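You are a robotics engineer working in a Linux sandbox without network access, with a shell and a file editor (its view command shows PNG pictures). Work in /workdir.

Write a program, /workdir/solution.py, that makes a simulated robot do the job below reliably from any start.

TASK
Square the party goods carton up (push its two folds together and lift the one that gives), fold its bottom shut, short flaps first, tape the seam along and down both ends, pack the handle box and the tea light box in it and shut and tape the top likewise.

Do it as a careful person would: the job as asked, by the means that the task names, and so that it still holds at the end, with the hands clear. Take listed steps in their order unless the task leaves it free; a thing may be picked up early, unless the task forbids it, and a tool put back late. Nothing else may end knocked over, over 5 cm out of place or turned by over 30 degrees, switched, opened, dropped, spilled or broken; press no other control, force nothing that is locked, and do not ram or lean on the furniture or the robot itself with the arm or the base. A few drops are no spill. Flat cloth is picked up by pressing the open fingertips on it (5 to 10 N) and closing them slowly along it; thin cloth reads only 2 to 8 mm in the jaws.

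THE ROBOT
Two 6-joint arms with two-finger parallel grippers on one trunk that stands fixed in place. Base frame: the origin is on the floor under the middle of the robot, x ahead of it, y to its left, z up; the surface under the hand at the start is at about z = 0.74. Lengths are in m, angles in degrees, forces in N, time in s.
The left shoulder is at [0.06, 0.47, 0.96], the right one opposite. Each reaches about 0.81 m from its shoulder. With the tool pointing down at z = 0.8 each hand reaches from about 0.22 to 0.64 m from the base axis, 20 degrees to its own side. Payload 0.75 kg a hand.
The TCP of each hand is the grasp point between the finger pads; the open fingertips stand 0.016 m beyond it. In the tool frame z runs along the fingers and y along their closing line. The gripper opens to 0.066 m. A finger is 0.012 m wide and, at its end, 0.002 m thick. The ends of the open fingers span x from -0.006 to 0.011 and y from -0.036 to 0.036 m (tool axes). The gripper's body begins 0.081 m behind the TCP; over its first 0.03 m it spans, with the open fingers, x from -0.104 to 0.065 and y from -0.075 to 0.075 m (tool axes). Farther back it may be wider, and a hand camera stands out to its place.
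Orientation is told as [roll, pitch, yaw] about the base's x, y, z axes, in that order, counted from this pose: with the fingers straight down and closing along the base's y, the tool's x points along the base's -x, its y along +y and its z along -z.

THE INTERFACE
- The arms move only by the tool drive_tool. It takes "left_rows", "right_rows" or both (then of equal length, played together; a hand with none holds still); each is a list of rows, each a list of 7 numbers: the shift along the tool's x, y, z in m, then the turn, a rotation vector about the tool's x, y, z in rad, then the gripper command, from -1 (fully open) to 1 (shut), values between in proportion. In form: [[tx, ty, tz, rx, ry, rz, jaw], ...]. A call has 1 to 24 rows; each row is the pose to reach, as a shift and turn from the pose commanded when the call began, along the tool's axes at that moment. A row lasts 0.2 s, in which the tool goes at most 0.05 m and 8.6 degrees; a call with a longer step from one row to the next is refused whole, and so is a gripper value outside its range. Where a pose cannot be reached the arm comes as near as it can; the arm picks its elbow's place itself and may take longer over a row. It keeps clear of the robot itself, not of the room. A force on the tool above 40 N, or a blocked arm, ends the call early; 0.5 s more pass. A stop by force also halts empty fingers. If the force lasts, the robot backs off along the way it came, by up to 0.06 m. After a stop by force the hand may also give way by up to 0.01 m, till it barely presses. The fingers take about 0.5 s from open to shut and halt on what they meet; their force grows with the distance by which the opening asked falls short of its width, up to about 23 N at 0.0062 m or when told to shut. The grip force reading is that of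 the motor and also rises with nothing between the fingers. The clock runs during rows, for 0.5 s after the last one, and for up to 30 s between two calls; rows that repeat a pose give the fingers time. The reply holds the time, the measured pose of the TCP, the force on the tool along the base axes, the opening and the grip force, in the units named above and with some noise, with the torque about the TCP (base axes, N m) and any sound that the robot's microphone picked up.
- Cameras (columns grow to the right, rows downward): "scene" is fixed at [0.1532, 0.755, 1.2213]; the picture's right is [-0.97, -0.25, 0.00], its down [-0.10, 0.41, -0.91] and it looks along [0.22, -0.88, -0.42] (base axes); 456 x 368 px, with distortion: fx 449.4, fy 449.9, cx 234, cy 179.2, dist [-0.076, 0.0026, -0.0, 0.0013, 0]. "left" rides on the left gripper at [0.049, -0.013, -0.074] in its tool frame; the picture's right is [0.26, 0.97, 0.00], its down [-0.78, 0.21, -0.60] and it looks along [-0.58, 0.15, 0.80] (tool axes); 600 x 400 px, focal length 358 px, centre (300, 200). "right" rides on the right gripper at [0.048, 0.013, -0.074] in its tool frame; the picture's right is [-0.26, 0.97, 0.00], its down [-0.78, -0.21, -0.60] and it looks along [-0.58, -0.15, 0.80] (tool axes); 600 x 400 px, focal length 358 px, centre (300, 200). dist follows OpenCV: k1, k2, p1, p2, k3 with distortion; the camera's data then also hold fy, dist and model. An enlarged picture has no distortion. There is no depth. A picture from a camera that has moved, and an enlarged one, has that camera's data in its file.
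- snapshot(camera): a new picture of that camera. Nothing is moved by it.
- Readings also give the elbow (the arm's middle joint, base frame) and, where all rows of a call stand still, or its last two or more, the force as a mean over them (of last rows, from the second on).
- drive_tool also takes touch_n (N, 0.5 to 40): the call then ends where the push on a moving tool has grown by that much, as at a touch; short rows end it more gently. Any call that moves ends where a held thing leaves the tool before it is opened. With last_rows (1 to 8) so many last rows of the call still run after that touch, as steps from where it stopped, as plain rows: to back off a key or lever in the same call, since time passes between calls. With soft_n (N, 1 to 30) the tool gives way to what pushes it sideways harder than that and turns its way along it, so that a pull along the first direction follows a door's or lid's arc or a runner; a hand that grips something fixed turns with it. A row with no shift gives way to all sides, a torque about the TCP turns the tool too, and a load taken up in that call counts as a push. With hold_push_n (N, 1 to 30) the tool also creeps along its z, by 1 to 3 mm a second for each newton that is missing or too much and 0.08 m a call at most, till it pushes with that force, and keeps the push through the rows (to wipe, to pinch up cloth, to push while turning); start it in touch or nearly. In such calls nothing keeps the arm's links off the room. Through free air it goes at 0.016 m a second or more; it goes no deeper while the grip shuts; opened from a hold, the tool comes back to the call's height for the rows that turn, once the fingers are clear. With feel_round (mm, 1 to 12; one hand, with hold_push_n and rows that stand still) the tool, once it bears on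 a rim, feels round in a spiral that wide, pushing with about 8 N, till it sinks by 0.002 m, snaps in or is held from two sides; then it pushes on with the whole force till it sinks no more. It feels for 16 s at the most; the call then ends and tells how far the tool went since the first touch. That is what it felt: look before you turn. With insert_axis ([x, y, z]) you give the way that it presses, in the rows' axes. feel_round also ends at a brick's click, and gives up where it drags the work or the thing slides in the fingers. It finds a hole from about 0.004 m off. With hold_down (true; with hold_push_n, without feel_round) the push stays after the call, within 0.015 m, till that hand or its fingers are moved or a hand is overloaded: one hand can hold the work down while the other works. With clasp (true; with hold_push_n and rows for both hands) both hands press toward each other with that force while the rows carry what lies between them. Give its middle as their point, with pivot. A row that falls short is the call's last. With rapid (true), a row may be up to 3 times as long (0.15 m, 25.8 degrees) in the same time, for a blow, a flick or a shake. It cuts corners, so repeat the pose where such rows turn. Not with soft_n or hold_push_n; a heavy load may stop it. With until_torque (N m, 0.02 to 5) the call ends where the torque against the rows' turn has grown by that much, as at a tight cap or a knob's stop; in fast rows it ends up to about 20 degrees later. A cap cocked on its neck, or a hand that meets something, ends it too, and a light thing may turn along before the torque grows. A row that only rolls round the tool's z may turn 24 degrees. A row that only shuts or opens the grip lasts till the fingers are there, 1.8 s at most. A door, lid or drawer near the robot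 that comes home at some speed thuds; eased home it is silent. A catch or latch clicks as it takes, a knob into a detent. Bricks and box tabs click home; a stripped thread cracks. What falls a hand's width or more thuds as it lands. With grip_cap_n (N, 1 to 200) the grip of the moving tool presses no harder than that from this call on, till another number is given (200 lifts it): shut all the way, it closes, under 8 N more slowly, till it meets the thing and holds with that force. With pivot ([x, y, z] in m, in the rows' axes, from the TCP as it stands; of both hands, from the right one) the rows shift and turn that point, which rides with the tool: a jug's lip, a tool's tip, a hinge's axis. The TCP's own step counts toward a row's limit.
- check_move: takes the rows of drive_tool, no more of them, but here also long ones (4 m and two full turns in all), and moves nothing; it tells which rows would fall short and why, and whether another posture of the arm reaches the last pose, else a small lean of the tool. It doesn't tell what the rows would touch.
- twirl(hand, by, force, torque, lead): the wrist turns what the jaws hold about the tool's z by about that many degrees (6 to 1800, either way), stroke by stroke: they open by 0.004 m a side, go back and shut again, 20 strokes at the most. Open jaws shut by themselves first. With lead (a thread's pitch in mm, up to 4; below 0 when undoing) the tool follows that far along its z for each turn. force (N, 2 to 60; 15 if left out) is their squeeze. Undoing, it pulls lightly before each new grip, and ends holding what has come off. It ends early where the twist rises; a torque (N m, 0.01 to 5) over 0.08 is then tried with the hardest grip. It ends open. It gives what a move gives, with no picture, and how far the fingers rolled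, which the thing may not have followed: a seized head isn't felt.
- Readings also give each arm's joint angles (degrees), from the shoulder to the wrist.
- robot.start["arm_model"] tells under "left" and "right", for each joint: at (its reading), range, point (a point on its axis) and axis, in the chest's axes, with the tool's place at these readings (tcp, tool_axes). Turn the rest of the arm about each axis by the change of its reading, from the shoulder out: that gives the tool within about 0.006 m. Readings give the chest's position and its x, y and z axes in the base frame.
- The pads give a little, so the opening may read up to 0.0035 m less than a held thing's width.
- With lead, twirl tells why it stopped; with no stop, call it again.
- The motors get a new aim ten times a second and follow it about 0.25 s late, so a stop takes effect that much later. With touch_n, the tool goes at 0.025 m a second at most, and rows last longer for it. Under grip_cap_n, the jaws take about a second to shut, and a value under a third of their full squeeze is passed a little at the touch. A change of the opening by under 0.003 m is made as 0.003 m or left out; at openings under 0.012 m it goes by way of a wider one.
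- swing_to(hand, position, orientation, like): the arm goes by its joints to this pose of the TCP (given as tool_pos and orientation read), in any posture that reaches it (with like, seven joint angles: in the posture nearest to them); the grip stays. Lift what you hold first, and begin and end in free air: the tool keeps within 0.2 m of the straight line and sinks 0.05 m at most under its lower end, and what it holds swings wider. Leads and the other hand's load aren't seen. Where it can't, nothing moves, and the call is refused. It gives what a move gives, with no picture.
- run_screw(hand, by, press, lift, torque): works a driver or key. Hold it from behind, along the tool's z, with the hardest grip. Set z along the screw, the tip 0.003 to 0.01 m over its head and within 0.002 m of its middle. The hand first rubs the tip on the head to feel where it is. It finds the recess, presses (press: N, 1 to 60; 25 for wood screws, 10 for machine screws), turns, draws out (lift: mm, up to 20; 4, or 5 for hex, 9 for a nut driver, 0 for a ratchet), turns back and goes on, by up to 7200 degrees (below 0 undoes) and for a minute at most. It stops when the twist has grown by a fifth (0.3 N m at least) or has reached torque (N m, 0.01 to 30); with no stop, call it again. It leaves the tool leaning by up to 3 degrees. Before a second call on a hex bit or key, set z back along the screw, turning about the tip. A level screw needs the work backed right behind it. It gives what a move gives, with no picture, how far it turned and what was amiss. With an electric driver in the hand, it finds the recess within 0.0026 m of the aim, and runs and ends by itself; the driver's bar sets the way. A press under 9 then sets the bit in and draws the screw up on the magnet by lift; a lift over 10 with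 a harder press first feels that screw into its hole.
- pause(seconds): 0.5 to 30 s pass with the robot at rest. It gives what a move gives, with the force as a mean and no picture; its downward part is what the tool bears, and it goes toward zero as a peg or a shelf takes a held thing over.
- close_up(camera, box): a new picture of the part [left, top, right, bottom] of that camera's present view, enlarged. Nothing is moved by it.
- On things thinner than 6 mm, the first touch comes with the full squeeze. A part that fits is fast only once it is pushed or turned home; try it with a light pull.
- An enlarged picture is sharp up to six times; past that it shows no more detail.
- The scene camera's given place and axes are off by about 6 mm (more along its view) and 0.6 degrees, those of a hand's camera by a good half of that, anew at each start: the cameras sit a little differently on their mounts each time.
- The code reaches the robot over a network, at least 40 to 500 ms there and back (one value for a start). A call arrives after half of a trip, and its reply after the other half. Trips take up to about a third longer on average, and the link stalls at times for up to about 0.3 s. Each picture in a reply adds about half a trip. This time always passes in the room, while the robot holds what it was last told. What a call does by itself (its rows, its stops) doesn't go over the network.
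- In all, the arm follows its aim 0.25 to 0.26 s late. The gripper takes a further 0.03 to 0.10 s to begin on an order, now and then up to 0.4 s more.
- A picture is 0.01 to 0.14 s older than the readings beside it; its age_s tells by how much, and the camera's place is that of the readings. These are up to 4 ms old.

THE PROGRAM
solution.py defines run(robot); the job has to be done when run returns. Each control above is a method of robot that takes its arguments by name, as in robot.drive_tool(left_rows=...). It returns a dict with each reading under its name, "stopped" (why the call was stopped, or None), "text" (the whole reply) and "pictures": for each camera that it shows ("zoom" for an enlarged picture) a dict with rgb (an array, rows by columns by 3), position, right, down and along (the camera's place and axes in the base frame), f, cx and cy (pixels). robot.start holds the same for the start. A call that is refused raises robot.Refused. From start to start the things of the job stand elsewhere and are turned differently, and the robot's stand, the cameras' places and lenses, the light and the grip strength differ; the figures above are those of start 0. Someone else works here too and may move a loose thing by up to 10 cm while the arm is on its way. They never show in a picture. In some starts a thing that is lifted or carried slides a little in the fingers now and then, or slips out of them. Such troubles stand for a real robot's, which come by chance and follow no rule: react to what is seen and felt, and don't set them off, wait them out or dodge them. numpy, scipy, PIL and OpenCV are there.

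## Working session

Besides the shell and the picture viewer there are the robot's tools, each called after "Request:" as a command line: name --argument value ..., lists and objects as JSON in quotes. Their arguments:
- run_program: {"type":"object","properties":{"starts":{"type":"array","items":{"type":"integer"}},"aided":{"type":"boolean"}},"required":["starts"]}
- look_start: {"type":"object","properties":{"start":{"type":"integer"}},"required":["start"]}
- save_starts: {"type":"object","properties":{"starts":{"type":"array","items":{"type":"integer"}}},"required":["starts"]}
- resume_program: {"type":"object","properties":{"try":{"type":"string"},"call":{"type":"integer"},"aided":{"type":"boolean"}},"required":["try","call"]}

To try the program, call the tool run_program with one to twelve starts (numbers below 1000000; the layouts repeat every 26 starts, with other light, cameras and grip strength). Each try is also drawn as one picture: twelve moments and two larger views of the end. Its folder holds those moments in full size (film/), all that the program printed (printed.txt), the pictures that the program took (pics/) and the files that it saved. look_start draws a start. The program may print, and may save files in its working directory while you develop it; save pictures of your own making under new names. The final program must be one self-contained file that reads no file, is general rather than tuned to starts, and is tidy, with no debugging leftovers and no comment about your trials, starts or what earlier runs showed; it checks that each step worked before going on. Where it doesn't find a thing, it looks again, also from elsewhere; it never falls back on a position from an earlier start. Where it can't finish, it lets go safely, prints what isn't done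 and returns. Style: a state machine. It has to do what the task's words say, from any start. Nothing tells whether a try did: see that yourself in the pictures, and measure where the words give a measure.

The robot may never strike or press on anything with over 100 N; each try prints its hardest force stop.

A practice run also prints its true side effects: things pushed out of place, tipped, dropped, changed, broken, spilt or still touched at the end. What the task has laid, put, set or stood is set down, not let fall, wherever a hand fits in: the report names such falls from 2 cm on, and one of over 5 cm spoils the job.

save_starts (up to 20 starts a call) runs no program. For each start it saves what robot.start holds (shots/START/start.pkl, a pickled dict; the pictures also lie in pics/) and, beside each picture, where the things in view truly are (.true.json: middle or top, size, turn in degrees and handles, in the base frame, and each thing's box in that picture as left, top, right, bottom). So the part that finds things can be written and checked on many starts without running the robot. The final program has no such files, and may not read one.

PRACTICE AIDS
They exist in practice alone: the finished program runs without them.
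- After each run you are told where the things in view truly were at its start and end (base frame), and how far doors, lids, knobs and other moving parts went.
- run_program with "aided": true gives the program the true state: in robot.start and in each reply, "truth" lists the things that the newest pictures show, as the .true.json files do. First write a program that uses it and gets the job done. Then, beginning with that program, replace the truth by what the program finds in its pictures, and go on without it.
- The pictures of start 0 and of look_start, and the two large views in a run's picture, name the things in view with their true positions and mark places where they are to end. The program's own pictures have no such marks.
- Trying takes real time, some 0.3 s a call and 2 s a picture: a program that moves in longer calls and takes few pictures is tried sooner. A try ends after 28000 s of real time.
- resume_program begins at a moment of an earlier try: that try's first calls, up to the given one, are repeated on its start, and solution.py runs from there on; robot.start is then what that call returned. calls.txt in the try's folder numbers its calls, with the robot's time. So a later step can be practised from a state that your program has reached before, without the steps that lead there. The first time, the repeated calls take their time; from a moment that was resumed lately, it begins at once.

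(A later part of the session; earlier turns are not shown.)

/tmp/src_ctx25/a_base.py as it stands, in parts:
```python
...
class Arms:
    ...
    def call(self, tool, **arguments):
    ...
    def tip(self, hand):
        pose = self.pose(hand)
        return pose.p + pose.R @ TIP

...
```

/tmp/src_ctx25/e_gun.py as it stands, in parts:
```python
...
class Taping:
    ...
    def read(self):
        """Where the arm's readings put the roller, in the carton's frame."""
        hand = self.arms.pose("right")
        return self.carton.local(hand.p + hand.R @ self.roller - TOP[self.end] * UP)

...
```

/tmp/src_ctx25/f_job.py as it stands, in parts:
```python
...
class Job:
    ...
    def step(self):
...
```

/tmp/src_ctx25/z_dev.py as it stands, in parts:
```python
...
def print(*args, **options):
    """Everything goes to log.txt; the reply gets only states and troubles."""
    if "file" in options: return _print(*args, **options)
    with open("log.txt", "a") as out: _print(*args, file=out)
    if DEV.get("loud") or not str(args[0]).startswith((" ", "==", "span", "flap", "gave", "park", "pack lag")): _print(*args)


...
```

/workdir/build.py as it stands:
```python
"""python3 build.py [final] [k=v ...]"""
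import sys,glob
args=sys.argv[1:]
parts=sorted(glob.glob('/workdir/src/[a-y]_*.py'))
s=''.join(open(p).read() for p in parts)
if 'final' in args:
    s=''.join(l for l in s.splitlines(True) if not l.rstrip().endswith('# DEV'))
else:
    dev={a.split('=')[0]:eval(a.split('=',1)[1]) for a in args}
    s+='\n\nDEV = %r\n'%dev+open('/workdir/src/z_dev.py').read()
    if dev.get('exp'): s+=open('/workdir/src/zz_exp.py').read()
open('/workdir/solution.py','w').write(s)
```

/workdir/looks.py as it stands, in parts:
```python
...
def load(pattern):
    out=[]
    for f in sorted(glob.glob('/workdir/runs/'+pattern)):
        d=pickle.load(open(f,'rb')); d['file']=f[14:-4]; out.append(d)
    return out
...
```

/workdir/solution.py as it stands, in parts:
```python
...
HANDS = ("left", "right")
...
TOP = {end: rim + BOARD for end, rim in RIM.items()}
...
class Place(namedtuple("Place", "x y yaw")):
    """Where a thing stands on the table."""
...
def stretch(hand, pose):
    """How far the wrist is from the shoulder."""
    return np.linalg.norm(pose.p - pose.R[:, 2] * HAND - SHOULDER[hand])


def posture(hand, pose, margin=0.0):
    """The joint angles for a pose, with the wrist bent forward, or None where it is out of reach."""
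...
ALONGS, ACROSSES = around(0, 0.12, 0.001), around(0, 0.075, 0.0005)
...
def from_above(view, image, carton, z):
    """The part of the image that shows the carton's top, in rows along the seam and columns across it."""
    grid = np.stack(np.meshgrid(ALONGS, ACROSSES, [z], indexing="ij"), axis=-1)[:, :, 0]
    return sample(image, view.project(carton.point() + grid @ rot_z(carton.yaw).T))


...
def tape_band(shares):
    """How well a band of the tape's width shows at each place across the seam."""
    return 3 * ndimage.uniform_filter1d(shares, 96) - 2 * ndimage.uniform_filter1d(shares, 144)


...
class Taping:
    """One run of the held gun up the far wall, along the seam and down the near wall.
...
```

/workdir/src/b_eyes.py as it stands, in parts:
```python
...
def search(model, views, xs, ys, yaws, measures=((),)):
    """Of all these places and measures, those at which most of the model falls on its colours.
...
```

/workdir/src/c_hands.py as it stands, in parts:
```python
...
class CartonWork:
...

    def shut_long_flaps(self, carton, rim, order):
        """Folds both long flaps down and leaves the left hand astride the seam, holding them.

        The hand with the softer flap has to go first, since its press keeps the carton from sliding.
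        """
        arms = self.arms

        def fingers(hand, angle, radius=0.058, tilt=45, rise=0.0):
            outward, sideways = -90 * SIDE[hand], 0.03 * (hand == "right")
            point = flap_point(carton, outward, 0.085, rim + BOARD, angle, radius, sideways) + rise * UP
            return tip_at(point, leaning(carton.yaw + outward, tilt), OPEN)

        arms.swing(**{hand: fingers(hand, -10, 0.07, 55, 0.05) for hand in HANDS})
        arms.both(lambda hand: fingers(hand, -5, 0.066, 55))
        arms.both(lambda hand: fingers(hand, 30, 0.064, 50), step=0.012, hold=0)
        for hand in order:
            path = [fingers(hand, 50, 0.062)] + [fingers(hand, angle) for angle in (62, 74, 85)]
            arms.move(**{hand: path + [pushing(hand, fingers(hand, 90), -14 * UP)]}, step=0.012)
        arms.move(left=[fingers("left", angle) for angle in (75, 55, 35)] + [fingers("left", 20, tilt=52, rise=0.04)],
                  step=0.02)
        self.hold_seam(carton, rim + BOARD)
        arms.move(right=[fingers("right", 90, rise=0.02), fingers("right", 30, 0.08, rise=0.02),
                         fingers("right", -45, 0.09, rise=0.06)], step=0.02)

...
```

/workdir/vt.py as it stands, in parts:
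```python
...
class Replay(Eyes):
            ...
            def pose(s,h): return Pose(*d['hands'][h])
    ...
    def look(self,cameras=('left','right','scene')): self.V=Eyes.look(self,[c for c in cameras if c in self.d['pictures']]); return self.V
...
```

```bash
cd /workdir && cat > /tmp/bf.py <<'EOF'
import glob,re,sys
for f in sorted(glob.glob('/workdir/runs/16[24]_start*/trace.txt')):
    log=open(f.replace('trace','log')).read().splitlines()
    marks=[(int(re.search(r'\[(\d+)\]',l).group(1)),l.split()[2][0],l.split()[3]) for l in log if l.startswith('==')]
    runs=[];prev=None
    for l in open(f):
        m=re.match(r'\[(\d+)\] bend_flaps:(\d+) l \((.*?)\) d\((.*?)\) F\((.*?)\) w\d+ r \((.*?)\) d\((.*?)\) F\((.*?)\)',l)
        if not m: prev=None; continue
        g=m.groups(); 
        if g[1]!=prev: runs.append([])
        prev=g[1]; runs[-1].append([int(g[0])]+[[int(x) for x in v.split()] for v in g[2:]])
    for r in runs:
        if len(r)<7: continue
        st=[m for m in marks if m[0]<=r[0][0]][-1]
        if st[2]!=sys.argv[1]: continue
        nxt=next((l for l in log if '] standing' in l and int(re.search(r'\[(\d+)\]',l).group(1))>r[-1][0]),'')
        m=re.search(r'short (\[.*?\]) long (\[.*?\])',nxt)
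        print(f[23:26],st[1],'L Fz',' '.join('%2d'%x[3][2] for x in r[-6:]),'dz',' '.join('%3d'%x[2][2] for x in r[-3:]),'| R Fz',' '.join('%2d'%x[6][2] for x in r[-6:]),'dz',' '.join('%3d'%x[5][2] for x in r[-3:]), m and m.group(2 if sys.argv[1][0]=='t' else 1))
EOF
python3 /tmp/bf.py turn_for_taping; echo; python3 /tmp/bf.py break_short_flaps
```

```text
197 b L Fz  6  4  8  8  6  5 dz   4   2  -1 | R Fz  6  4  5  7  8  6 dz   2   5   5 [28. 22.]
197 t L Fz  5  4  4  5  5  5 dz -12 -13 -13 | R Fz  5  5  5  7  6  6 dz  -2  -1   0 [25. 23.]
206 b L Fz  8  6  7  8  7  7 dz  -3  -4  -5 | R Fz  5  6  5  5  4  5 dz  -2  -2  -1 [30. 27.]
206 t L Fz  5  6  5  4  4  4 dz -13 -13 -13 | R Fz  7  6  7  7  7  7 dz  -3  -3  -3 [28. 27.]
182 b L Fz  5  6  8  9  9  7 dz  -9  -6  -9 | R Fz  3  4  4  4  4  5 dz  -8  -7  -4 [28. 25.]
182 t L Fz  6  4  4  5  3  3 dz -14 -15 -15 | R Fz  5  5  6  6  6  6 dz  -3  -2   0 [25. 28.]
184 b L Fz  9  1  9  7 14 15 dz   0   2   9 | R Fz  6  5  5  4  4  4 dz  -7  -8  -7 [32. 17.]
184 t L Fz  5  6  6  2 11 14 dz  -6  -3   3 | R Fz  5  5  7  5  5  6 dz  -3  -3  -2 [30. 17.]
185 b L Fz  8  8  8 13 14 16 dz   7  14  21 | R Fz  5  7  8  7  3  4 dz   3   2   2 [32. 19.]
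185 t L Fz  7  5  4  5  5  3 dz  -1  -1  -1 | R Fz  5  6  5  6  6  7 dz   5   6   7 [26. 30.]
187 b L Fz  5  6  6  6  6  6 dz -14 -14 -13 | R Fz  7  5  7  7  8  9 dz  -3  -2  -1 [24. 24.]
187 t L Fz  6  5  5  5  4  4 dz -13 -12 -12 | R Fz  6  5  6  6  6  6 dz  -3  -2  -1 [25. 24.]
189 b L Fz  7  6  7 12 15  5 dz   5  10   5 | R Fz  8  8  7 13 20 22 dz   9  13  21 [18. 26.]
189 t L Fz  5  6  4  5  6  6 dz  -1  -1  -1 | R Fz  5  7  7  6  6  6 dz   7   7   7 [27. 25.]
191 b L Fz  8  6  9 10 14 13 dz  -4  -1   7 | R Fz  8 10 12 14 24  6 dz   9  15   5 [30. 19.]
192 b L Fz  7  6  6  6  6  4 dz  -4  -3  -2 | R Fz  5  6  6  6  6  6 dz   2   2   2 [26. 26.]
192 t L Fz  5  4  4  4  4  3 dz  -2  -1   0 | R Fz  6  6  6  5  6  6 dz   4   3   5 [28. 29.]
195 b L Fz  6  6  4  6  6  4 dz -17 -17 -16 | R Fz  5  5  5  5  5  6 dz  -5  -5  -5 [25. 33.]
199 b L Fz  8  8  8  8  8  4 dz   0   2   1 | R Fz  6  5  5  5  5  3 dz   0   1   2 [31. 26.]
199 t L Fz  5  3  4  3  4  1 dz  -3  -5  -5 | R Fz  5  6  6  5  6  7 dz   5   5   7 [26. 31.]
202 b L Fz  5  6  7  5  6  6 dz   1   1   3 | R Fz  7  8  8  8  9  4 dz   4   4   4 [33. 30.]
202 t L Fz  4  5  4  4  5  4 dz  -1  -1  -1 | R Fz  5  6  7  8  7  6 dz  -2  -2  -1 [27. 27.]
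203 b L Fz  8  8 10 10 15 15 dz -10  -3   5 | R Fz  6  7  7 10  9  6 dz   6   4   4 [32. 19.]
205 b L Fz  7  7  8  8  9 14 dz -11  -5   2 | R Fz  6  6  7  8  8  4 dz  -4  -5  -6 [26. 20.]
205 t L Fz  7  5  6  9 12 10 dz -11  -4   2 | R Fz  5  6  6  7  5  6 dz  -3  -3  -2 [24. 19.]

197 b L Fz  7  6  7  8  8  7 dz   2   3   4 | R Fz  4  8 10 10 11  7 dz   8   9   9 [26. 34.]
197 t L Fz  3  5  4  6  4  5 dz  -5  -6  -7 | R Fz  4  5  6  5  6  5 dz  -2  -1  -1 [25. 35.]
206 b L Fz  5  9 10  8  9 10 dz   1   3   5 | R Fz  6  7 10 11 10 11 dz   4   6   8 [36. 32.]
206 t L Fz  4  5  6  5  5  5 dz  -5  -4  -6 | R Fz  4  5  6  5  6  6 dz  -3  -3  -3 [35. 36.]
182 b L Fz  5  8 11  8  9  8 dz  -8  -6  -7 | R Fz  5  7  7  8  6  7 dz  -6  -6  -6 [17. 29.]
182 t L Fz  3  4  5  4  4  4 dz  -6  -6  -8 | R Fz  4  4  4  5  6  6 dz  -2  -1  -1 [ 5. 34.]
184 b L Fz  9  9 10 12 14 21 dz  -2   4  12 | R Fz  6  7  9 10 11 12 dz  -3   0   5 [19. 36.]
184 t L Fz  6  6  6  6  6  4 dz  -5  -6  -7 | R Fz  4  6  6  7  7  8 dz   1   1   2 [16. 33.]
185 b L Fz  7  9 11 15 14  7 dz  12  20  11 | R Fz  6  7  7  8  5  4 dz   4   1  -1 [ 6. 40.]
185 t L Fz  3  4  4  6  6  5 dz   5   6   5 | R Fz  4  6  4  5  5  6 dz   6   7   8 [28. 33.]
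187 b L Fz  5  6  8  3  9  5 dz  -5  -3  -7 | R Fz  6  8  7  7  7  6 dz  -5  -7  -7 [20. 35.]
187 t L Fz  5  4  5  4  5  5 dz  -4  -4  -5 | R Fz  5  6  6  6  6  6 dz  -2  -1   0 [ 2. 33.]
189 b L Fz  6  7  7  6  6  5 dz   2   1  -2 | R Fz  5  6 10  8 11  6 dz  10  12   9 [41. 35.]
189 t L Fz  5  6  7  7  5  5 dz   5   5   5 | R Fz  3  6  6  7  6  6 dz   8   8   8 [34. 36.]
191 b L Fz  8  9  9 12  8 14 dz   1   4   9 | R Fz  6  7  7 13 17 28 dz   9  15  23 [26. 28.]
192 b L Fz  9  7  7  9 10  8 dz   4   7   5 | R Fz  6  5  7  9  9  8 dz   3   4   3 [ 5. 35.]
192 t L Fz  4  4  5  5  4  4 dz   6   5   5 | R Fz  3  4  4  6  5  7 dz   4   4   6 [27. 34.]
195 b L Fz  7  6  6  6  7  6 dz -12 -14 -13 | R Fz  6  6  8  6  5  5 dz  -5  -7  -9 [41. 35.]
199 b L Fz  5  5  6  6  4  6 dz  -2  -4  -3 | R Fz  4  6  6  6  6  6 dz   4   3   2 [44. 38.]
199 t L Fz  4  5  5  4  6  5 dz   6   4   5 | R Fz  2  4  4  4  6  5 dz   7   8   8 [33. 33.]
202 b L Fz  4  7  9  9 10  7 dz   3   5   5 | R Fz  6  7 10 10 10  9 dz   6   8   7 [39. 35.]
202 t L Fz  3  4  5  5  5  5 dz   4   4   4 | R Fz  4  6  5  6  6  6 dz  -1  -1   0 [34. 35.]
203 b L Fz  7  7 12 11 17 20 dz  -1   5  12 | R Fz  7  9 11 10 16 21 dz  11  17  23 None
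203 b L Fz  7  8  8  9 12 13 dz  -7  -3   3 | R Fz  6  7 10 11 13 19 dz   9  14  21 [ 2. 11.]
205 b L Fz  8  9 10 10 16 15 dz  -2   4   8 | R Fz  7  7  9 10 10 11 dz  -3  -1   0 [ 1. 11.]
205 t L Fz  5  5  5  6  5  6 dz  -4  -5  -7 | R Fz  6  5  5  7  6  7 dz  -1  -1   1 [-7. 31.]
```

```bash
cd /workdir && awk '/bottom tape_near_end t/{f=1} f' runs/164_start195/log.txt | cut -c1-190 | head -34; grep -n "" runs/164_start195/tape.txt | tail -24 | cut -c1-130
```

```text
== [401] bottom tape_near_end t=781
   !! ('the right hand cannot reach [ 0.007 -0.001  1.142]',) [('tape_near_end', 2287), ('cut', 1982), ('go', 1824)]
tape_near_end: the right hand cannot reach [ 0.007 -0.001  1.142]
== [418] bottom recover t=805
   left [ 0.396  -0.0605  0.9725] [48.1, 51.9, 0.0, 30.8, 31.7, 82.0, 118.6] [-1.4, 2.6, 24.6] 0.0659
   right [ 0.0471 -0.0181  1.1049] [112.0, 32.4, 0.0, 55.7, -62.1, 116.8, 16.8] [4.5, -10.9, -7.7] 0.0227
== [424] bottom return_gun t=826
== [433] bottom check_gun_home t=857
   [436] gun side 0 (493 -482 12.8) sup 0.67
== [436] bottom gun_is_home t=862
== [436] bottom check_tape t=862
   [440] standing (376 -106 160.5) skew -2 short [95. 87.] long [88. 89.] |  sup 0.88 0.80 0.88
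rips {'far': 4, 'top': 13, 'near': 3}
      seam 2 0.0 0.30
   [443] bare_seam 0.0 sup 0.85 0.85 0.85
== [443] bottom turn_over t=880
   [448] standing (377 -105 160.2) skew -1 short [93. 86.] long [89. 90.] |  sup 0.88 0.80 0.88
span 0.0164
span 0.0155
   !! ('stopped in row 3 (left hand): the force on the tool passed its limit at 40 N (the readings are from after the stop)',) [('turn_over', 2357), ('roll', 1191), ('drive', 319)]
turn_over: stopped in row 3 (left hand): the force on the tool passed its limit at 40 N (the readings are from after the stop)
== [458] bottom recover t=923
   left [ 0.3878 -0.0123  0.8618] [40.4, 48.6, 0.0, 96.4, 122.6, 67.3, -138.8] [1.6, -1.1, 0.2] 0.0659
   right [ 0.356  -0.2341  0.8466] [7.3, 40.0, 0.0, 130.3, 99.5, 85.7, -154.6] [-0.4, 1.2, -0.6] 0.0
== [465] bottom turn_over t=937
   [469] standing (339 -118 175.3) skew 1 short [87. 86.] long [94. 91.] |  sup 0.93 0.87 0.94
span 0.0147
span 0.0152
== [481] top spread_long_flaps t=978
   [485] standing (332 -121 177.1) skew -2 short [-3.  0.] long [5. 3.] |  sup 0.92 0.92
flap held back 0.006
== [496] top turn_back t=1006
   [500] standing (359 -136 176.8) skew -2 short [-2.  1.] long [6. 2.] |  sup 0.92 0.92
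   !! ('stopped in row 1 (right hand): the force on the tool passed its limit at 40 N (the readings are from after the stop)',) [('turn_back', 2370), ('steer_to', 2220), ('steer', 1219), ('g
43:[389] (24 -21 36) side 1 read (10 0 -3) est (-15 -3)  T1.13 w22.7  rip
44:[391] (41 -20 41) side 4 read (30 3 -3) est (6 -3)  T0.89 w22.7  rip
45:[393] (58 -21 46) side 6 read (46 8 -4) est (26 1)  T0.93 w22.7  rip
46:[398] (75 -21 50) side 6 read (63 8 -6) est (46 -0)  T1.05 w22.7  rip
47:[399] (92 -21 55) side 6 read (81 8 -6) est (64 0)  T0.89 w22.7  rip
48:[400] (109 -21 57) side 6 read (97 8 -7) est (80 0)  T1.07 w22.7  rip
49:[401] (126 -21 57) side 6 read (115 7 -7) est (98 -1)  T1.19 w22.7  rip
50:[402] (134 -21 57) side 6 read (123 8 -6) est (106 0)  T1.06 w22.7 
51:[403] (142 -21 57) side 6 read (132 8 -6) est (114 0)  T1.11 w22.7 
52:[404] (150 -21 57) side 6 read (148 10 -20) est (131 2)  T-0.43 w22.0 
53:[405] (150 -20 57) side 6 read (149 9 -20) est (132 1)  T-0.52 w22.0 
54:[406] (136 -20 57) side 13 read (135 17 -26) est (118 9)  T-0.29 w22.0 
55:[407] (129 -20 57) side 13 read (130 17 -27) est (113 9)  T-0.38 w22.0 
56:[408] (122 -20 57) side 13 read (129 15 -28) est (111 7)  T-0.59 w22.0 
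57:[409] (115 -20 57) side 13 read (124 15 -28) est (107 7)  T-0.65 w22.3 
58:[410] (108 -20 57) side 13 read (122 14 -30) est (105 6)  T-0.95 w22.7  snap, rip
59:[411] (101 -20 57) side 13 read (121 14 -31) est (104 6)  T-1.27 w22.7 
60:[412] (101 -34 57) side 13 read (121 13 -41) est (104 5)  T-1.08 w22.7 
61:[413] (101 -16 57) side 13 read (121 15 -34) est (104 7)  T-1.74 w22.7 
62:[414] (101 -4 57) side 13 read (122 14 -24) est (104 7)  T-1.84 w22.7 
63:[415] (101 8 57) side 13 read (122 13 -11) est (105 5)  T-1.81 w22.7  rip
64:[416] (101 20 57) side 13 read (122 14 -0) est (105 6)  T-1.86 w22.7 
65:[417] (101 32 57) side 13 read (123 13 12) est (106 5)  T-1.80 w22.7  rip
66:[418] (152 32 57) side 13 read (152 17 31) est (134 9)  T-0.63 w22.7 
```

```bash
cd /workdir && cat > src/zz_exp.py <<'EOF'


def flaps_now(arms):
    t = {x["name"].replace("party goods ", ""): x for x in arms.call("snapshot", camera="scene").get("truth") or []}
    return str([(k[7:12], v["now"]) for k, v in sorted(t.items()) if k in ("carton back bottom flap", "carton front bottom flap", "carton back top flap")]) + str(t.get("carton back wall", {}).get("centre"))


def experiment(job):
    global spy
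    spy = lambda arms, camera=None: flaps_now(arms) if arms.tip("left")[2] < 1.03 else ""
    while job.state not in ("take_gun", "recover"):
        job.step()
EOF
python3 build.py exp=1 "resume=('164_start191',193)"
```

```text
(no output)
```

Request:
resume_program --try "164_start191" --call 193 --aided true

```text
start 191: the program ran to its end; ended at 397 s after 64 calls; force stops 0; side effects: parcel back bottom is still touched; parcel front bottom is still touched; picture: runs/165_start191/film.png
truly, at the start (base frame, m): handle box middle [0.262, 0.004, 0.759], turned 120.0 degrees; party goods carton inside top [0.218, -0.248, 0.828], turned -80.0 degrees; tea light box middle [0.486, 0.065, 0.758], turned -109.0 degrees; small bucket middle [0.41, 0.544, 0.794], turned -102.0 degrees; small bucket middle [0.425, 0.712, 0.794], turned -76.0 degrees; cord end middle [0.237, 0.473, 0.746], turned 180.0 degrees; party goods carton back wall middle [0.3, -0.406, 0.752], turned to 178.0 degrees (shut 90.0, open 0.0); party goods carton back top flap middle [0.402, -0.389, 0.752], turned to 0.0 degrees (shut 90.0, open 0.0); party goods carton back bottom flap middle [0.198, -0.423, 0.752], turned to 0.0 degrees (shut 90.0, open 0.0); small bucket middle [0.415, 0.88, 0.794], turned -86.0 degrees; party goods carton left wall middle [0.266, -0.204, 0.749], turned to 2.0 degrees (shut 90.0, open 0.0); party goods carton front top flap middle [0.374, -0.221, 0.742], turned to 0.0 degrees (shut 90.0, open 0.0); party goods carton left top flap middle [0.364, -0.187, 0.749], turned to 0.0 degrees (shut 90.0, open 0.0); party goods carton left bottom flap middle [0.167, -0.22, 0.749], turned to 0.0 degrees (shut 90.0, open 0.0); blue tape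 gun middle [0.404, -0.639, 0.769], turned 3.0 degrees
truly, at the end (base frame, m): party goods carton middle [0.351, -0.2, 0.884], turned -14.0 degrees; handle box middle [0.364, 0.217, 0.759], turned -178.0 degrees; party goods carton inside top [0.372, -0.117, 0.94], turned -14.0 degrees; tea light box middle [0.556, 0.216, 0.758], turned 2.0 degrees; party goods carton left bottom flap middle [0.299, -0.1, 0.941], turned to 91.7 degrees (shut 90.0, open 0.0); party goods carton left wall middle [0.257, -0.087, 0.885], turned to 87.7 degrees (shut 90.0, open 0.0); party goods carton front bottom flap middle [0.362, -0.159, 0.945], turned to 90.0 degrees (shut 90.0, open 0.0); party goods carton back bottom flap middle [0.389, -0.076, 0.946], turned to 90.3 degrees (shut 90.0, open 0.0); party goods carton back wall middle [0.4, -0.034, 0.886], turned to 92.3 degrees (shut 90.0, open 0.0); party goods carton right bottom flap middle [0.452, -0.135, 0.941], turned to 91.6 degrees (shut 90.0, open 0.0); party goods carton left top flap middle [0.258, -0.086, 0.785], turned to 0.2 degrees (shut 90.0, open 0.0); party goods carton front top flap middle [0.354, -0.19, 0.782], turned to 13.1 degrees (shut 90.0, open 0.0); party goods carton right wall middle [0.494, -0.147, 0.885], turned to 87.7 degrees (shut 90.0, open 0.0); party goods carton back top flap middle [0.4, -0.032, 0.783], turned to -1.3 degrees (shut 90.0, open 0.0); party goods carton right top flap middle [0.494, -0.146, 0.785], turned to 0.0 degrees (shut 90.0, open 0.0)
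truly, parts that move: party goods carton back wall turns from 90 (shut) to 0 (open) degrees: 178 at the start, 49.2 to 178 on the way, 92.3 at the end; party goods carton back top flap turns from 90 (shut) to 0 (open) degrees: 0 at the start, -1.5 to 15.8 on the way, -1.3 at the end; party goods carton back bottom flap turns from 90 (shut) to 0 (open) degrees: 0 at the start, -6.1 to 90.3 on the way, 90.3 at the end; party goods carton left wall turns from 90 (shut) to 0 (open) degrees: 2 at the start, 2 to 130.8 on the way, 87.7 at the end; party goods carton front top flap turns from 90 (shut) to 0 (open) degrees: 0 at the start, -13.7 to 13.3 on the way, 13.1 at the end; party goods carton left top flap turns from 90 (shut) to 0 (open) degrees: 0 at the start, 0 to 0.3 on the way, 0.2 at the end; party goods carton left bottom flap turns from 90 (shut) to 0 (open) degrees: 0 at the start, -1.8 to 163.5 on the way, 91.7 at the end; party goods carton front bottom flap turns from 90 (shut) to 0 (open) degrees: 0.4 at the start, -4.6 to 90.3 on the way, 90 at the end
```

```bash
cd /workdir && grep "bend_flaps\|shut_long\|hold_seam" runs/165_start191/trace.txt | sed -e "s/bend_flaps//; s/shut_long_flaps/S/; s/[']//g" | cut -c1-200; grep -h "standing\|held" runs/165_start191/log.txt | cut -c1-170
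```

```text
[199] :1246 l (336 -38 1062) d(-1 1 -6) F(-5 10 -4) w66 r (281 -203 1070) d(-2 1 2) F(0 1 5) w66   
[200] :1247 l (336 -39 1067) d(-1 -0 -6) F(-4 11 -6) w66 r (283 -203 1069) d(-1 1 3) F(0 1 3) w66   
[201] :1248 l (338 -38 1010) d(1 1 -3) F(0 -0 4) w66 r (284 -203 1009) d(-0 1 4) F(1 1 4) w66   [(back , -1.3), (back , 1.0), (front, 0.4)][0.371, -0.049, 0.886]
[203] :1249 l (334 -40 1005) d(-3 -1 -8) F(-3 4 -1) w3 r (284 -202 1009) d(-0 3 4) F(0 1 3) w3   [(back , -5.7), (back , 1.0), (front, -4.6)][0.366, -0.053, 0.889]
[205] :1252 l (350 -36 1006) d(-6 -2 -10) F(-5 12 -4) w3 r (315 -202 1009) d(-3 2 2) F(-4 -3 1) w3   [(back , -6.1), (back , 1.0), (front, -3.5)][0.382, -0.048, 0.889]
[207] :1255 l (353 -44 1008) d(-0 2 -6) F(-2 6 -0) w12 r (320 -194 1006) d(-0 -2 0) F(-2 -4 0) w12   [(back , -0.3), (back , 1.0), (front, 0.1)][0.389, -0.049, 0.886]
[209] :1255 l (356 -51 1005) d(5 3 -8) F(3 -4 5) w16 r (324 -186 1007) d(1 -3 2) F(-1 -2 2) w16   [(back , 5.4), (back , 0.9), (front, 4.4)][0.393, -0.049, 0.886]
[211] :1255 l (360 -56 1005) d(10 7 -8) F(2 1 5) w20 r (327 -178 1006) d(3 -3 2) F(2 -0 8) w20   [(back , 10.9), (back , 0.9), (front, 10.3)][0.398, -0.048, 0.886]
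[213] :1255 l (359 -63 1001) d(11 7 -9) F(4 -3 8) w24 r (329 -171 1006) d(3 -4 3) F(-2 -1 9) w24   [(back , 16.4), (back , 0.6), (front, 16.7)][0.398, -0.048, 0.886]
[215] :1255 l (358 -70 1000) d(12 7 -8) F(3 -3 9) w25 r (331 -165 1004) d(3 -4 4) F(-2 -4 6) w26   [(back , 22.6), (back , -0.3), (front, 26.4)][0.398, -0.05, 0.886]
[217] :1255 l (357 -75 998) d(12 8 -7) F(3 -1 8) w30 r (332 -157 1002) d(3 -3 5) F(-0 -1 11) w31   [(back , 28.0), (back , -0.2), (front, 34.2)][0.398, -0.05, 0.886]
[219] :1255 l (359 -77 999) d(15 11 -3) F(1 4 12) w30 r (335 -155 1001) d(5 -5 8) F(-3 -7 15) w33   [(back , 28.7), (back , -0.4), (front, 38.3)][0.401, -0.051, 0.886]
[221] :1255 l (358 -83 990) d(15 9 -8) F(3 -0 8) w35 r (336 -147 1005) d(5 -2 15) F(-4 -5 21) w33   [(back , 50.0), (back , 7.1), (front, 34.0)][0.404, -0.04, 0.886]
[223] :1255 l (359 -87 980) d(17 9 -13) F(5 -4 6) w32 r (337 -140 1006) d(5 2 21) F(-5 -3 25) w33   [(back , 66.3), (back , 14.2), (front, 30.0)][0.407, -0.03, 0.884]
[225] :1262 l (346 -85 1037) d(2 -1 -28) F(1 -1 -4) w40 r (328 -154 1046) d(-1 0 -11) F(0 1 -4) w40   
[230] S:1316 l (400 -25 1064) d(0 2 -4) F(-2 3 1) w66 r (373 -229 1070) d(-1 -1 2) F(0 -1 4) w66   
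[231] S:1317 l (400 -32 1011) d(2 1 -4) F(2 0 3) w66 r (375 -222 1018) d(-1 -1 3) F(1 0 2) w66   [(back , 32.2), (back , 1.2), (front, 17.4)][0.397, -0.038, 0.886]
[233] S:1318 l (392 -66 999) d(4 3 -8) F(-9 10 -3) w65 r (384 -186 1006) d(-3 -2 -1) F(-6 -4 -1) w66   [(back , 33.6), (back , 1.2), (front, 19.5)][0.4, -0.031, 0.886]
[235] S:1321 l (383 -97 948) d(5 -5 26) F(-4 4 16) w66   [(back , 90.3), (back , 1.7), (front, 19.2)][0.401, -0.03, 0.886]
[237] S:1321 r (397 -154 964) d(8 7 29) F(2 0 20) w66   [(back , 90.3), (back , 15.8), (front, 55.9)][0.407, -0.005, 0.883]
[239] S:1322 l (394 -59 1022) d(3 -1 -23) F(13 -12 1) w66   [(back , 45.8), (back , 13.3), (front, 72.2)][0.404, -0.007, 0.884]
[241] hold_seam:1335 l (311 -56 1029) d(-1 -3 -20) F(5 -12 2) w66   [(back , 46.4), (back , 11.8), (front, 85.9)][0.403, -0.009, 0.885]
[243] hold_seam:1336 l (309 -62 1004) d(1 1 -5) F(0 -1 2) w66   [(back , 46.4), (back , 11.5), (front, 88.8)][0.403, -0.01, 0.885]
[245] hold_seam:1338 l (301 -97 954) d(3 5 -3) F(-3 12 3) w66   [(back , 87.9), (back , 2.5), (front, 90.3)][0.401, -0.027, 0.886]
[251] S:1325 r (362 -275 1069) d(2 1 -2) F(8 2 2) w66   [(back , 90.3), (back , -1.5), (front, 90.0)][0.4, -0.034, 0.886]
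   [198] standing (338 -130 161.9)err(-3 0 -0.1) skew -3 short [77. 96.] long [ 3. -1.] | lbf=92 lw=88 rbf=92 sup 0.86 0.86
flap held back 0.019
   [229] standing (373 -123 164.0)err(2 -2 -1.0) skew -2 short [89. 83.] long [18. 35.] | bbf=32 fbf=17 lbf=92 lw=88 rbf=92 sup 0.78 0.84 0.81 0.79
   [256] standing (363 -123 163.6)err(-12 -6 -2.4) skew 3 short [63. 94.] long [101.  85.] | bbf=90 fbf=90 ftf=13 lbf=92 lw=88 rbf=92 sup 0.75 0.70 0.75
```

```bash
cd /workdir && sed -n 1191p runs/164_start195/solution.py; grep "roll:" runs/164_start195/trace.txt | tail -22 | cut -c1-150; sed -n '/^def from_above/,/^def on_seam/p;/    def bare_seam/,$p' src/b_eyes.py; grep -n "ALONGS =\|ALONGS," src/b_eyes.py | head -2
```

```text
            arms.both(lambda hand: shifted(arms.command[hand], -min(above, 0.014) * UP), step=0.008)
[449] roll:1172 l (335 63 1097) d(-1 1 -5) F(1 -1 3) w66 r (285 -255 1115) d(-2 -0 -4) F(2 -0 3) w0   
[450] roll:1172 l (431 54 1055) d(-3 0 -6) F(-1 1 2) w66 r (317 -264 1058) d(-2 -0 -3) F(2 -1 2) w0   
[451] roll:1173 l (419 27 860) d(-5 2 -6) F(-8 6 4) w66 r (326 -236 863) d(-3 -1 -3) F(-1 -2 5) w0   
[452] roll:1174 l (400 -27 858) d(-4 5 -8) F(-6 6 4) w66 r (334 -219 863) d(-3 -2 -3) F(-3 -1 3) w0   
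[453] roll:1177 l (411 -15 858) d(54 39 -9) F(4 19 3) w66 r (348 -197 862) d(8 -20 -7) F(-12 -24 2) w0   
[454] roll:1183 l (374 -26 854) d(37 31 -37) F(9 12 -11) w66 r (357 -214 883) d(11 -18 -4) F(-5 -16 7) w0   
[455] roll:1185 l (413 -23 970) d(56 38 -7) F(-2 23 4) w66 r (377 -216 962) d(9 -22 -13) F(-7 -18 -4) w0   
[456] roll:1185 l (382 -29 860) d(45 30 3) F(-3 23 16) w66 r (356 -219 846) d(9 -22 -6) F(-9 -24 6) w0   
[457] roll:1185 l (382 -29 860) d(46 29 3) F(-3 24 14) w66 r (356 -219 845) d(9 -22 -7) F(-8 -24 6) w0   
[458] roll:1191 l (387 -28 858) d(50 30 15) F(2 -1 0) w66 r (356 -218 843) d(10 -22 5) F(-0 1 -1) w0 stopped in row 3 (left hand): the force on the to
[470] roll:1172 l (277 45 1107) d(-1 0 -4) F(1 0 2) w66 r (299 -289 1091) d(-1 -1 -2) F(2 -0 2) w0   
[471] roll:1172 l (351 50 1058) d(-2 0 -3) F(1 -1 4) w66 r (324 -286 1060) d(-1 0 -2) F(2 -2 2) w0   
[472] roll:1173 l (348 23 858) d(-2 3 -7) F(-4 4 5) w66 r (325 -259 862) d(-3 -3 -3) F(-2 -0 4) w0   
[473] roll:1174 l (344 -35 858) d(-1 4 -7) F(-4 6 3) w66 r (327 -237 863) d(-3 -1 -2) F(-3 -2 3) w0   
[474] roll:1177 l (354 -25 859) d(39 25 -12) F(4 15 1) w66 r (334 -215 863) d(14 -23 -4) F(-7 -24 3) w0   
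[475] roll:1183 l (372 -26 870) d(35 31 -21) F(-5 24 1) w66 r (359 -217 884) d(13 -21 -4) F(-6 -18 5) w0   
[476] roll:1185 l (411 -24 971) d(54 37 -6) F(-3 24 6) w66 r (378 -217 964) d(10 -22 -11) F(-8 -19 -2) w0   
[477] roll:1185 l (385 -26 855) d(48 32 -2) F(-3 26 13) w66 r (353 -216 847) d(7 -19 -6) F(-9 -23 4) w0   
[478] roll:1185 l (385 -26 855) d(49 32 -2) F(-4 26 14) w66 r (353 -216 846) d(7 -19 -6) F(-9 -23 4) w0   
[479] roll:1191 l (388 -27 854) d(51 31 11) F(-8 31 21) w65 r (354 -217 843) d(7 -20 5) F(-14 -28 22) w0   
[480] roll:1193 l (369 -5 827) d(-3 2 -20) F(4 -6 -7) w66 r (357 -242 838) d(-2 1 -9) F(3 -0 -7) w0   
[481] roll:1194 l (372 52 1014) d(-2 -1 -17) F(4 -2 -5) w66 r (354 -302 1023) d(-2 1 -8) F(-1 0 -4) w0   
def from_above(view, image, carton, z):
    """The part of the image that shows the carton's top, in rows along the seam and columns across it."""
    grid = np.stack(np.meshgrid(ALONGS, ACROSSES, [z], indexing="ij"), axis=-1)[:, :, 0]
    return sample(image, view.project(carton.point() + grid @ rot_z(carton.yaw).T))


def darkness(view, carton, z, size):
    """How much darker the carton's top is in marks of up to this size than around them."""
    level = np.log(from_above(view, view.rgb[..., 0].astype(np.float32), carton, z) + 4)
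    return (ndimage.grey_closing(level, size) - level) * from_above(view, view.clear, carton, z)


def tape_band(shares):
    """How well a band of the tape's width shows at each place across the seam."""
    return 3 * ndimage.uniform_filter1d(shares, 96) - 2 * ndimage.uniform_filter1d(shares, 144)


def on_seam(view, carton, z):
    def bare_seam(self, carton, end):
        """How much of the shut carton's seam has no tape on it."""
        view = self.shut(carton, end)
        seam = np.ix_(np.abs(ALONGS) < 0.112, np.abs(ACROSSES) < 0.018)
        tape, clear = (from_above(view, image, carton, TOP[end])[seam].mean(axis=1)
                       for image in (view.shares["tape"] + view.shares["orange"], view.clear))
        covered = tape > 0.4
        return 0.001 * np.sum(~covered & (clear > 0.9))
321:ALONGS, ACROSSES = around(0, 0.12, 0.001), around(0, 0.075, 0.0005)
327:    grid = np.stack(np.meshgrid(ALONGS, ACROSSES, [z], indexing="ij"), axis=-1)[:, :, 0]
```

```bash
cd /workdir && cat > r1.py <<'EOF'
from vt import *
import re,glob
rows=[]
for run in sorted(glob.glob('runs/16[24]_start*'))+sorted(glob.glob('runs/151_start*')):
    state=None
    for l in open(run+'/log.txt'):
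        if l.startswith('=='): state=l.split()[2:4]
        m=re.match(r'\s+\[(\d+)\] standing \((\S+) (\S+) (\S+)\)',l)
        if m and (state[1] in('turn_over','spread_long_flaps') or (state[1]=='turn_back' and float(m.group(4))>150 and '151_' in run)):
            d=load(run[5:]+'/look_%03d_standing.pkl'%int(m.group(1)))[0]
            R=Replay(d); V=R.look(HANDS); c=Place(float(m.group(2))/1e3,float(m.group(3))/1e3,float(m.group(4)))
            out=[]
            for v in V:
                band=tape_band(from_above(v,v.shares['tape']+v.shares['orange'],c,TOP['bottom']))
                out.append(band[np.abs(ALONGS)<0.1].mean(axis=0)[np.abs(ACROSSES)<0.04].max())
            rows.append((state[1]=='turn_over',run[5:],m.group(1),np.round(out,2)))
for k in (True,False): print(k,' '.join('%s:%s'%(r[1][-3:],r[3]) for r in rows if r[0]==k))
EOF
python3 r1.py; python3 - <<'EOF'
import sys; sys.path.insert(0,'/workdir')
import solution as s, numpy as np
np.set_printoptions(precision=3, suppress=True)
for c,end in ((s.Place(.358,-.105,160.5),'bottom'),(s.Place(.345,-.11,160),'bottom'),(s.Place(.365,-.125,167),'bottom'),(s.Place(.37,-.09,160),'top')):
    t=s.Taping(None,None,c,end,None); t.trim[1]=0.013
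    for st in ((.19,.07,46),(.19,.07,40),(.19,.07,34),(.175,.07,46),(.175,.07,40),(.16,.07,46)):
        p=t.pose(*st); print(c.x,st,p.p,round(s.stretch('right',p),3),s.posture('right',p,-20))
EOF
```

```text
True 197:[1.32 1.51] 206:[1.41 1.47] 182:[1.43 1.35] 184:[1.53 1.46] 185:[1.51 1.45] 187:[1.42 1.41] 189:[1.46 1.49] 192:[1.37 1.4 ] 195:[1.49 1.48] 195:[0.09 0.11] 199:[1.47 1.5 ] 202:[1.52 1.43] 205:[1.52 1.39] 148:[1.35 1.34] 149:[1.4  1.52] 151:[1.54 1.27] 152:[1.47 1.42] 153:[1.56 1.37] 154:[1.43 1.45] 155:[1.33 1.37] 157:[1.31 1.48] 158:[1.52 1.48] 159:[1.52 1.45] 163:[1.48 1.46]
False 197:[0.08 0.14] 197:[0.08 0.12] 206:[0.09 0.12] 206:[0.09 0.11] 206:[0.1  0.11] 206:[0.09 0.15] 206:[0.09 0.13] 206:[0.09 0.1 ] 206:[0.09 0.12] 206:[0.11 0.12] 182:[0.07 0.08] 184:[0.08 0.09] 185:[0.08 0.31] 187:[0.09 0.12] 189:[0.08 0.12] 192:[0.09 0.11] 195:[1.28 1.49] 199:[0.1  0.14] 202:[0.07 0.08] 205:[0.07 0.1 ] 148:[0.09 0.08] 149:[0.09 0.15] 151:[0.09 0.16] 152:[0.07 0.06] 153:[0.07 0.09] 154:[0.07 0.08] 155:[0.08 0.1 ] 157:[0.17 0.16] 158:[0.08 0.1 ] 159:[0.09 0.13] 163:[0.08 0.13]
0.358 (0.19, 0.07, 46) [0.018 0.002 1.18 ] 0.593 [115.029  33.617  35.138 -63.641 115.384   4.97 ]
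0.358 (0.19, 0.07, 40) [ 0.035 -0.004  1.196] 0.595 [112.492  30.76   33.592 -58.875 115.008   4.38 ]
0.358 (0.19, 0.07, 34) [ 0.053 -0.011  1.211] 0.596 [109.429  27.917  32.447 -53.599 114.566   3.933]
0.358 (0.175, 0.07, 46) [ 0.032 -0.003  1.18 ] 0.584 [113.767  29.62   42.085 -62.276 112.984   7.258]
0.358 (0.175, 0.07, 40) [ 0.049 -0.009  1.196] 0.587 [111.12   26.852  40.316 -57.549 112.461   6.274]
0.358 (0.16, 0.07, 46) [ 0.047 -0.008  1.18 ] 0.576 [112.449  26.33   47.598 -61.338 110.824   8.729]
0.345 (0.19, 0.07, 46) [-0.004  0.003  1.168] 0.596 [117.697  37.88   32.115 -67.692 117.871   4.21 ]
0.345 (0.19, 0.07, 40) [-0.004  0.003  1.168] 0.596 [117.697  37.88   32.115 -67.692 117.871   4.21 ]
0.345 (0.19, 0.07, 34) [-0.001  0.002  1.171] 0.596 [117.373  37.377  31.848 -66.976 117.819   4.148]
0.345 (0.175, 0.07, 46) [ 0.02  -0.006  1.18 ] 0.588 [115.116  31.227  39.324 -62.972 115.068   7.018]
0.345 (0.175, 0.07, 40) [ 0.037 -0.012  1.196] 0.59 [112.571  28.228  37.982 -58.26  114.488   6.427]
0.345 (0.16, 0.07, 46) [ 0.034 -0.011  1.18 ] 0.579 [113.85   27.605  45.483 -61.826 112.827   8.867]
0.365 (0.19, 0.07, 46) [ 0.015 -0.058  1.18 ] 0.536 [119.384  13.795  66.944 -59.282 107.816  15.221]
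0.365 (0.19, 0.07, 40) [ 0.033 -0.062  1.196] 0.541 [116.309  10.93   64.833 -54.837 106.638  13.115]
0.365 (0.19, 0.07, 34) [ 0.051 -0.066  1.211] 0.546 [112.562   8.346  62.743 -49.827 105.499  10.857]
0.365 (0.175, 0.07, 46) [ 0.03  -0.061  1.18 ] 0.528 [117.857  11.601  70.059 -59.043 106.048  15.239]
0.365 (0.175, 0.07, 40) [ 0.047 -0.065  1.196] 0.534 [114.635   8.857  67.693 -54.52  104.856  12.806]
0.365 (0.16, 0.07, 46) [ 0.045 -0.064  1.18 ] 0.52 [116.257   9.537  72.915 -58.86  104.282  15.096]
0.37 (0.19, 0.07, 46) [0.031 0.019 1.102] 0.565 [112.8    31.839  53.552 -58.069 105.749  19.595]
0.37 (0.19, 0.07, 40) [0.048 0.013 1.118] 0.563 [110.259  27.417  54.865 -53.442 103.572  19.154]
0.37 (0.19, 0.07, 34) [0.066 0.007 1.133] 0.56 [107.207  23.21   56.174 -48.503 101.274  18.376]
0.37 (0.175, 0.07, 46) [0.045 0.014 1.102] 0.556 [111.534  29.153  58.067 -57.756 103.707  20.504]
0.37 (0.175, 0.07, 40) [0.062 0.008 1.118] 0.554 [108.89   24.929  58.908 -53.18  101.553  19.599]
0.37 (0.16, 0.07, 46) [0.059 0.009 1.102] 0.547 [110.216  26.71   62.087 -57.569 101.751  21.148]
```

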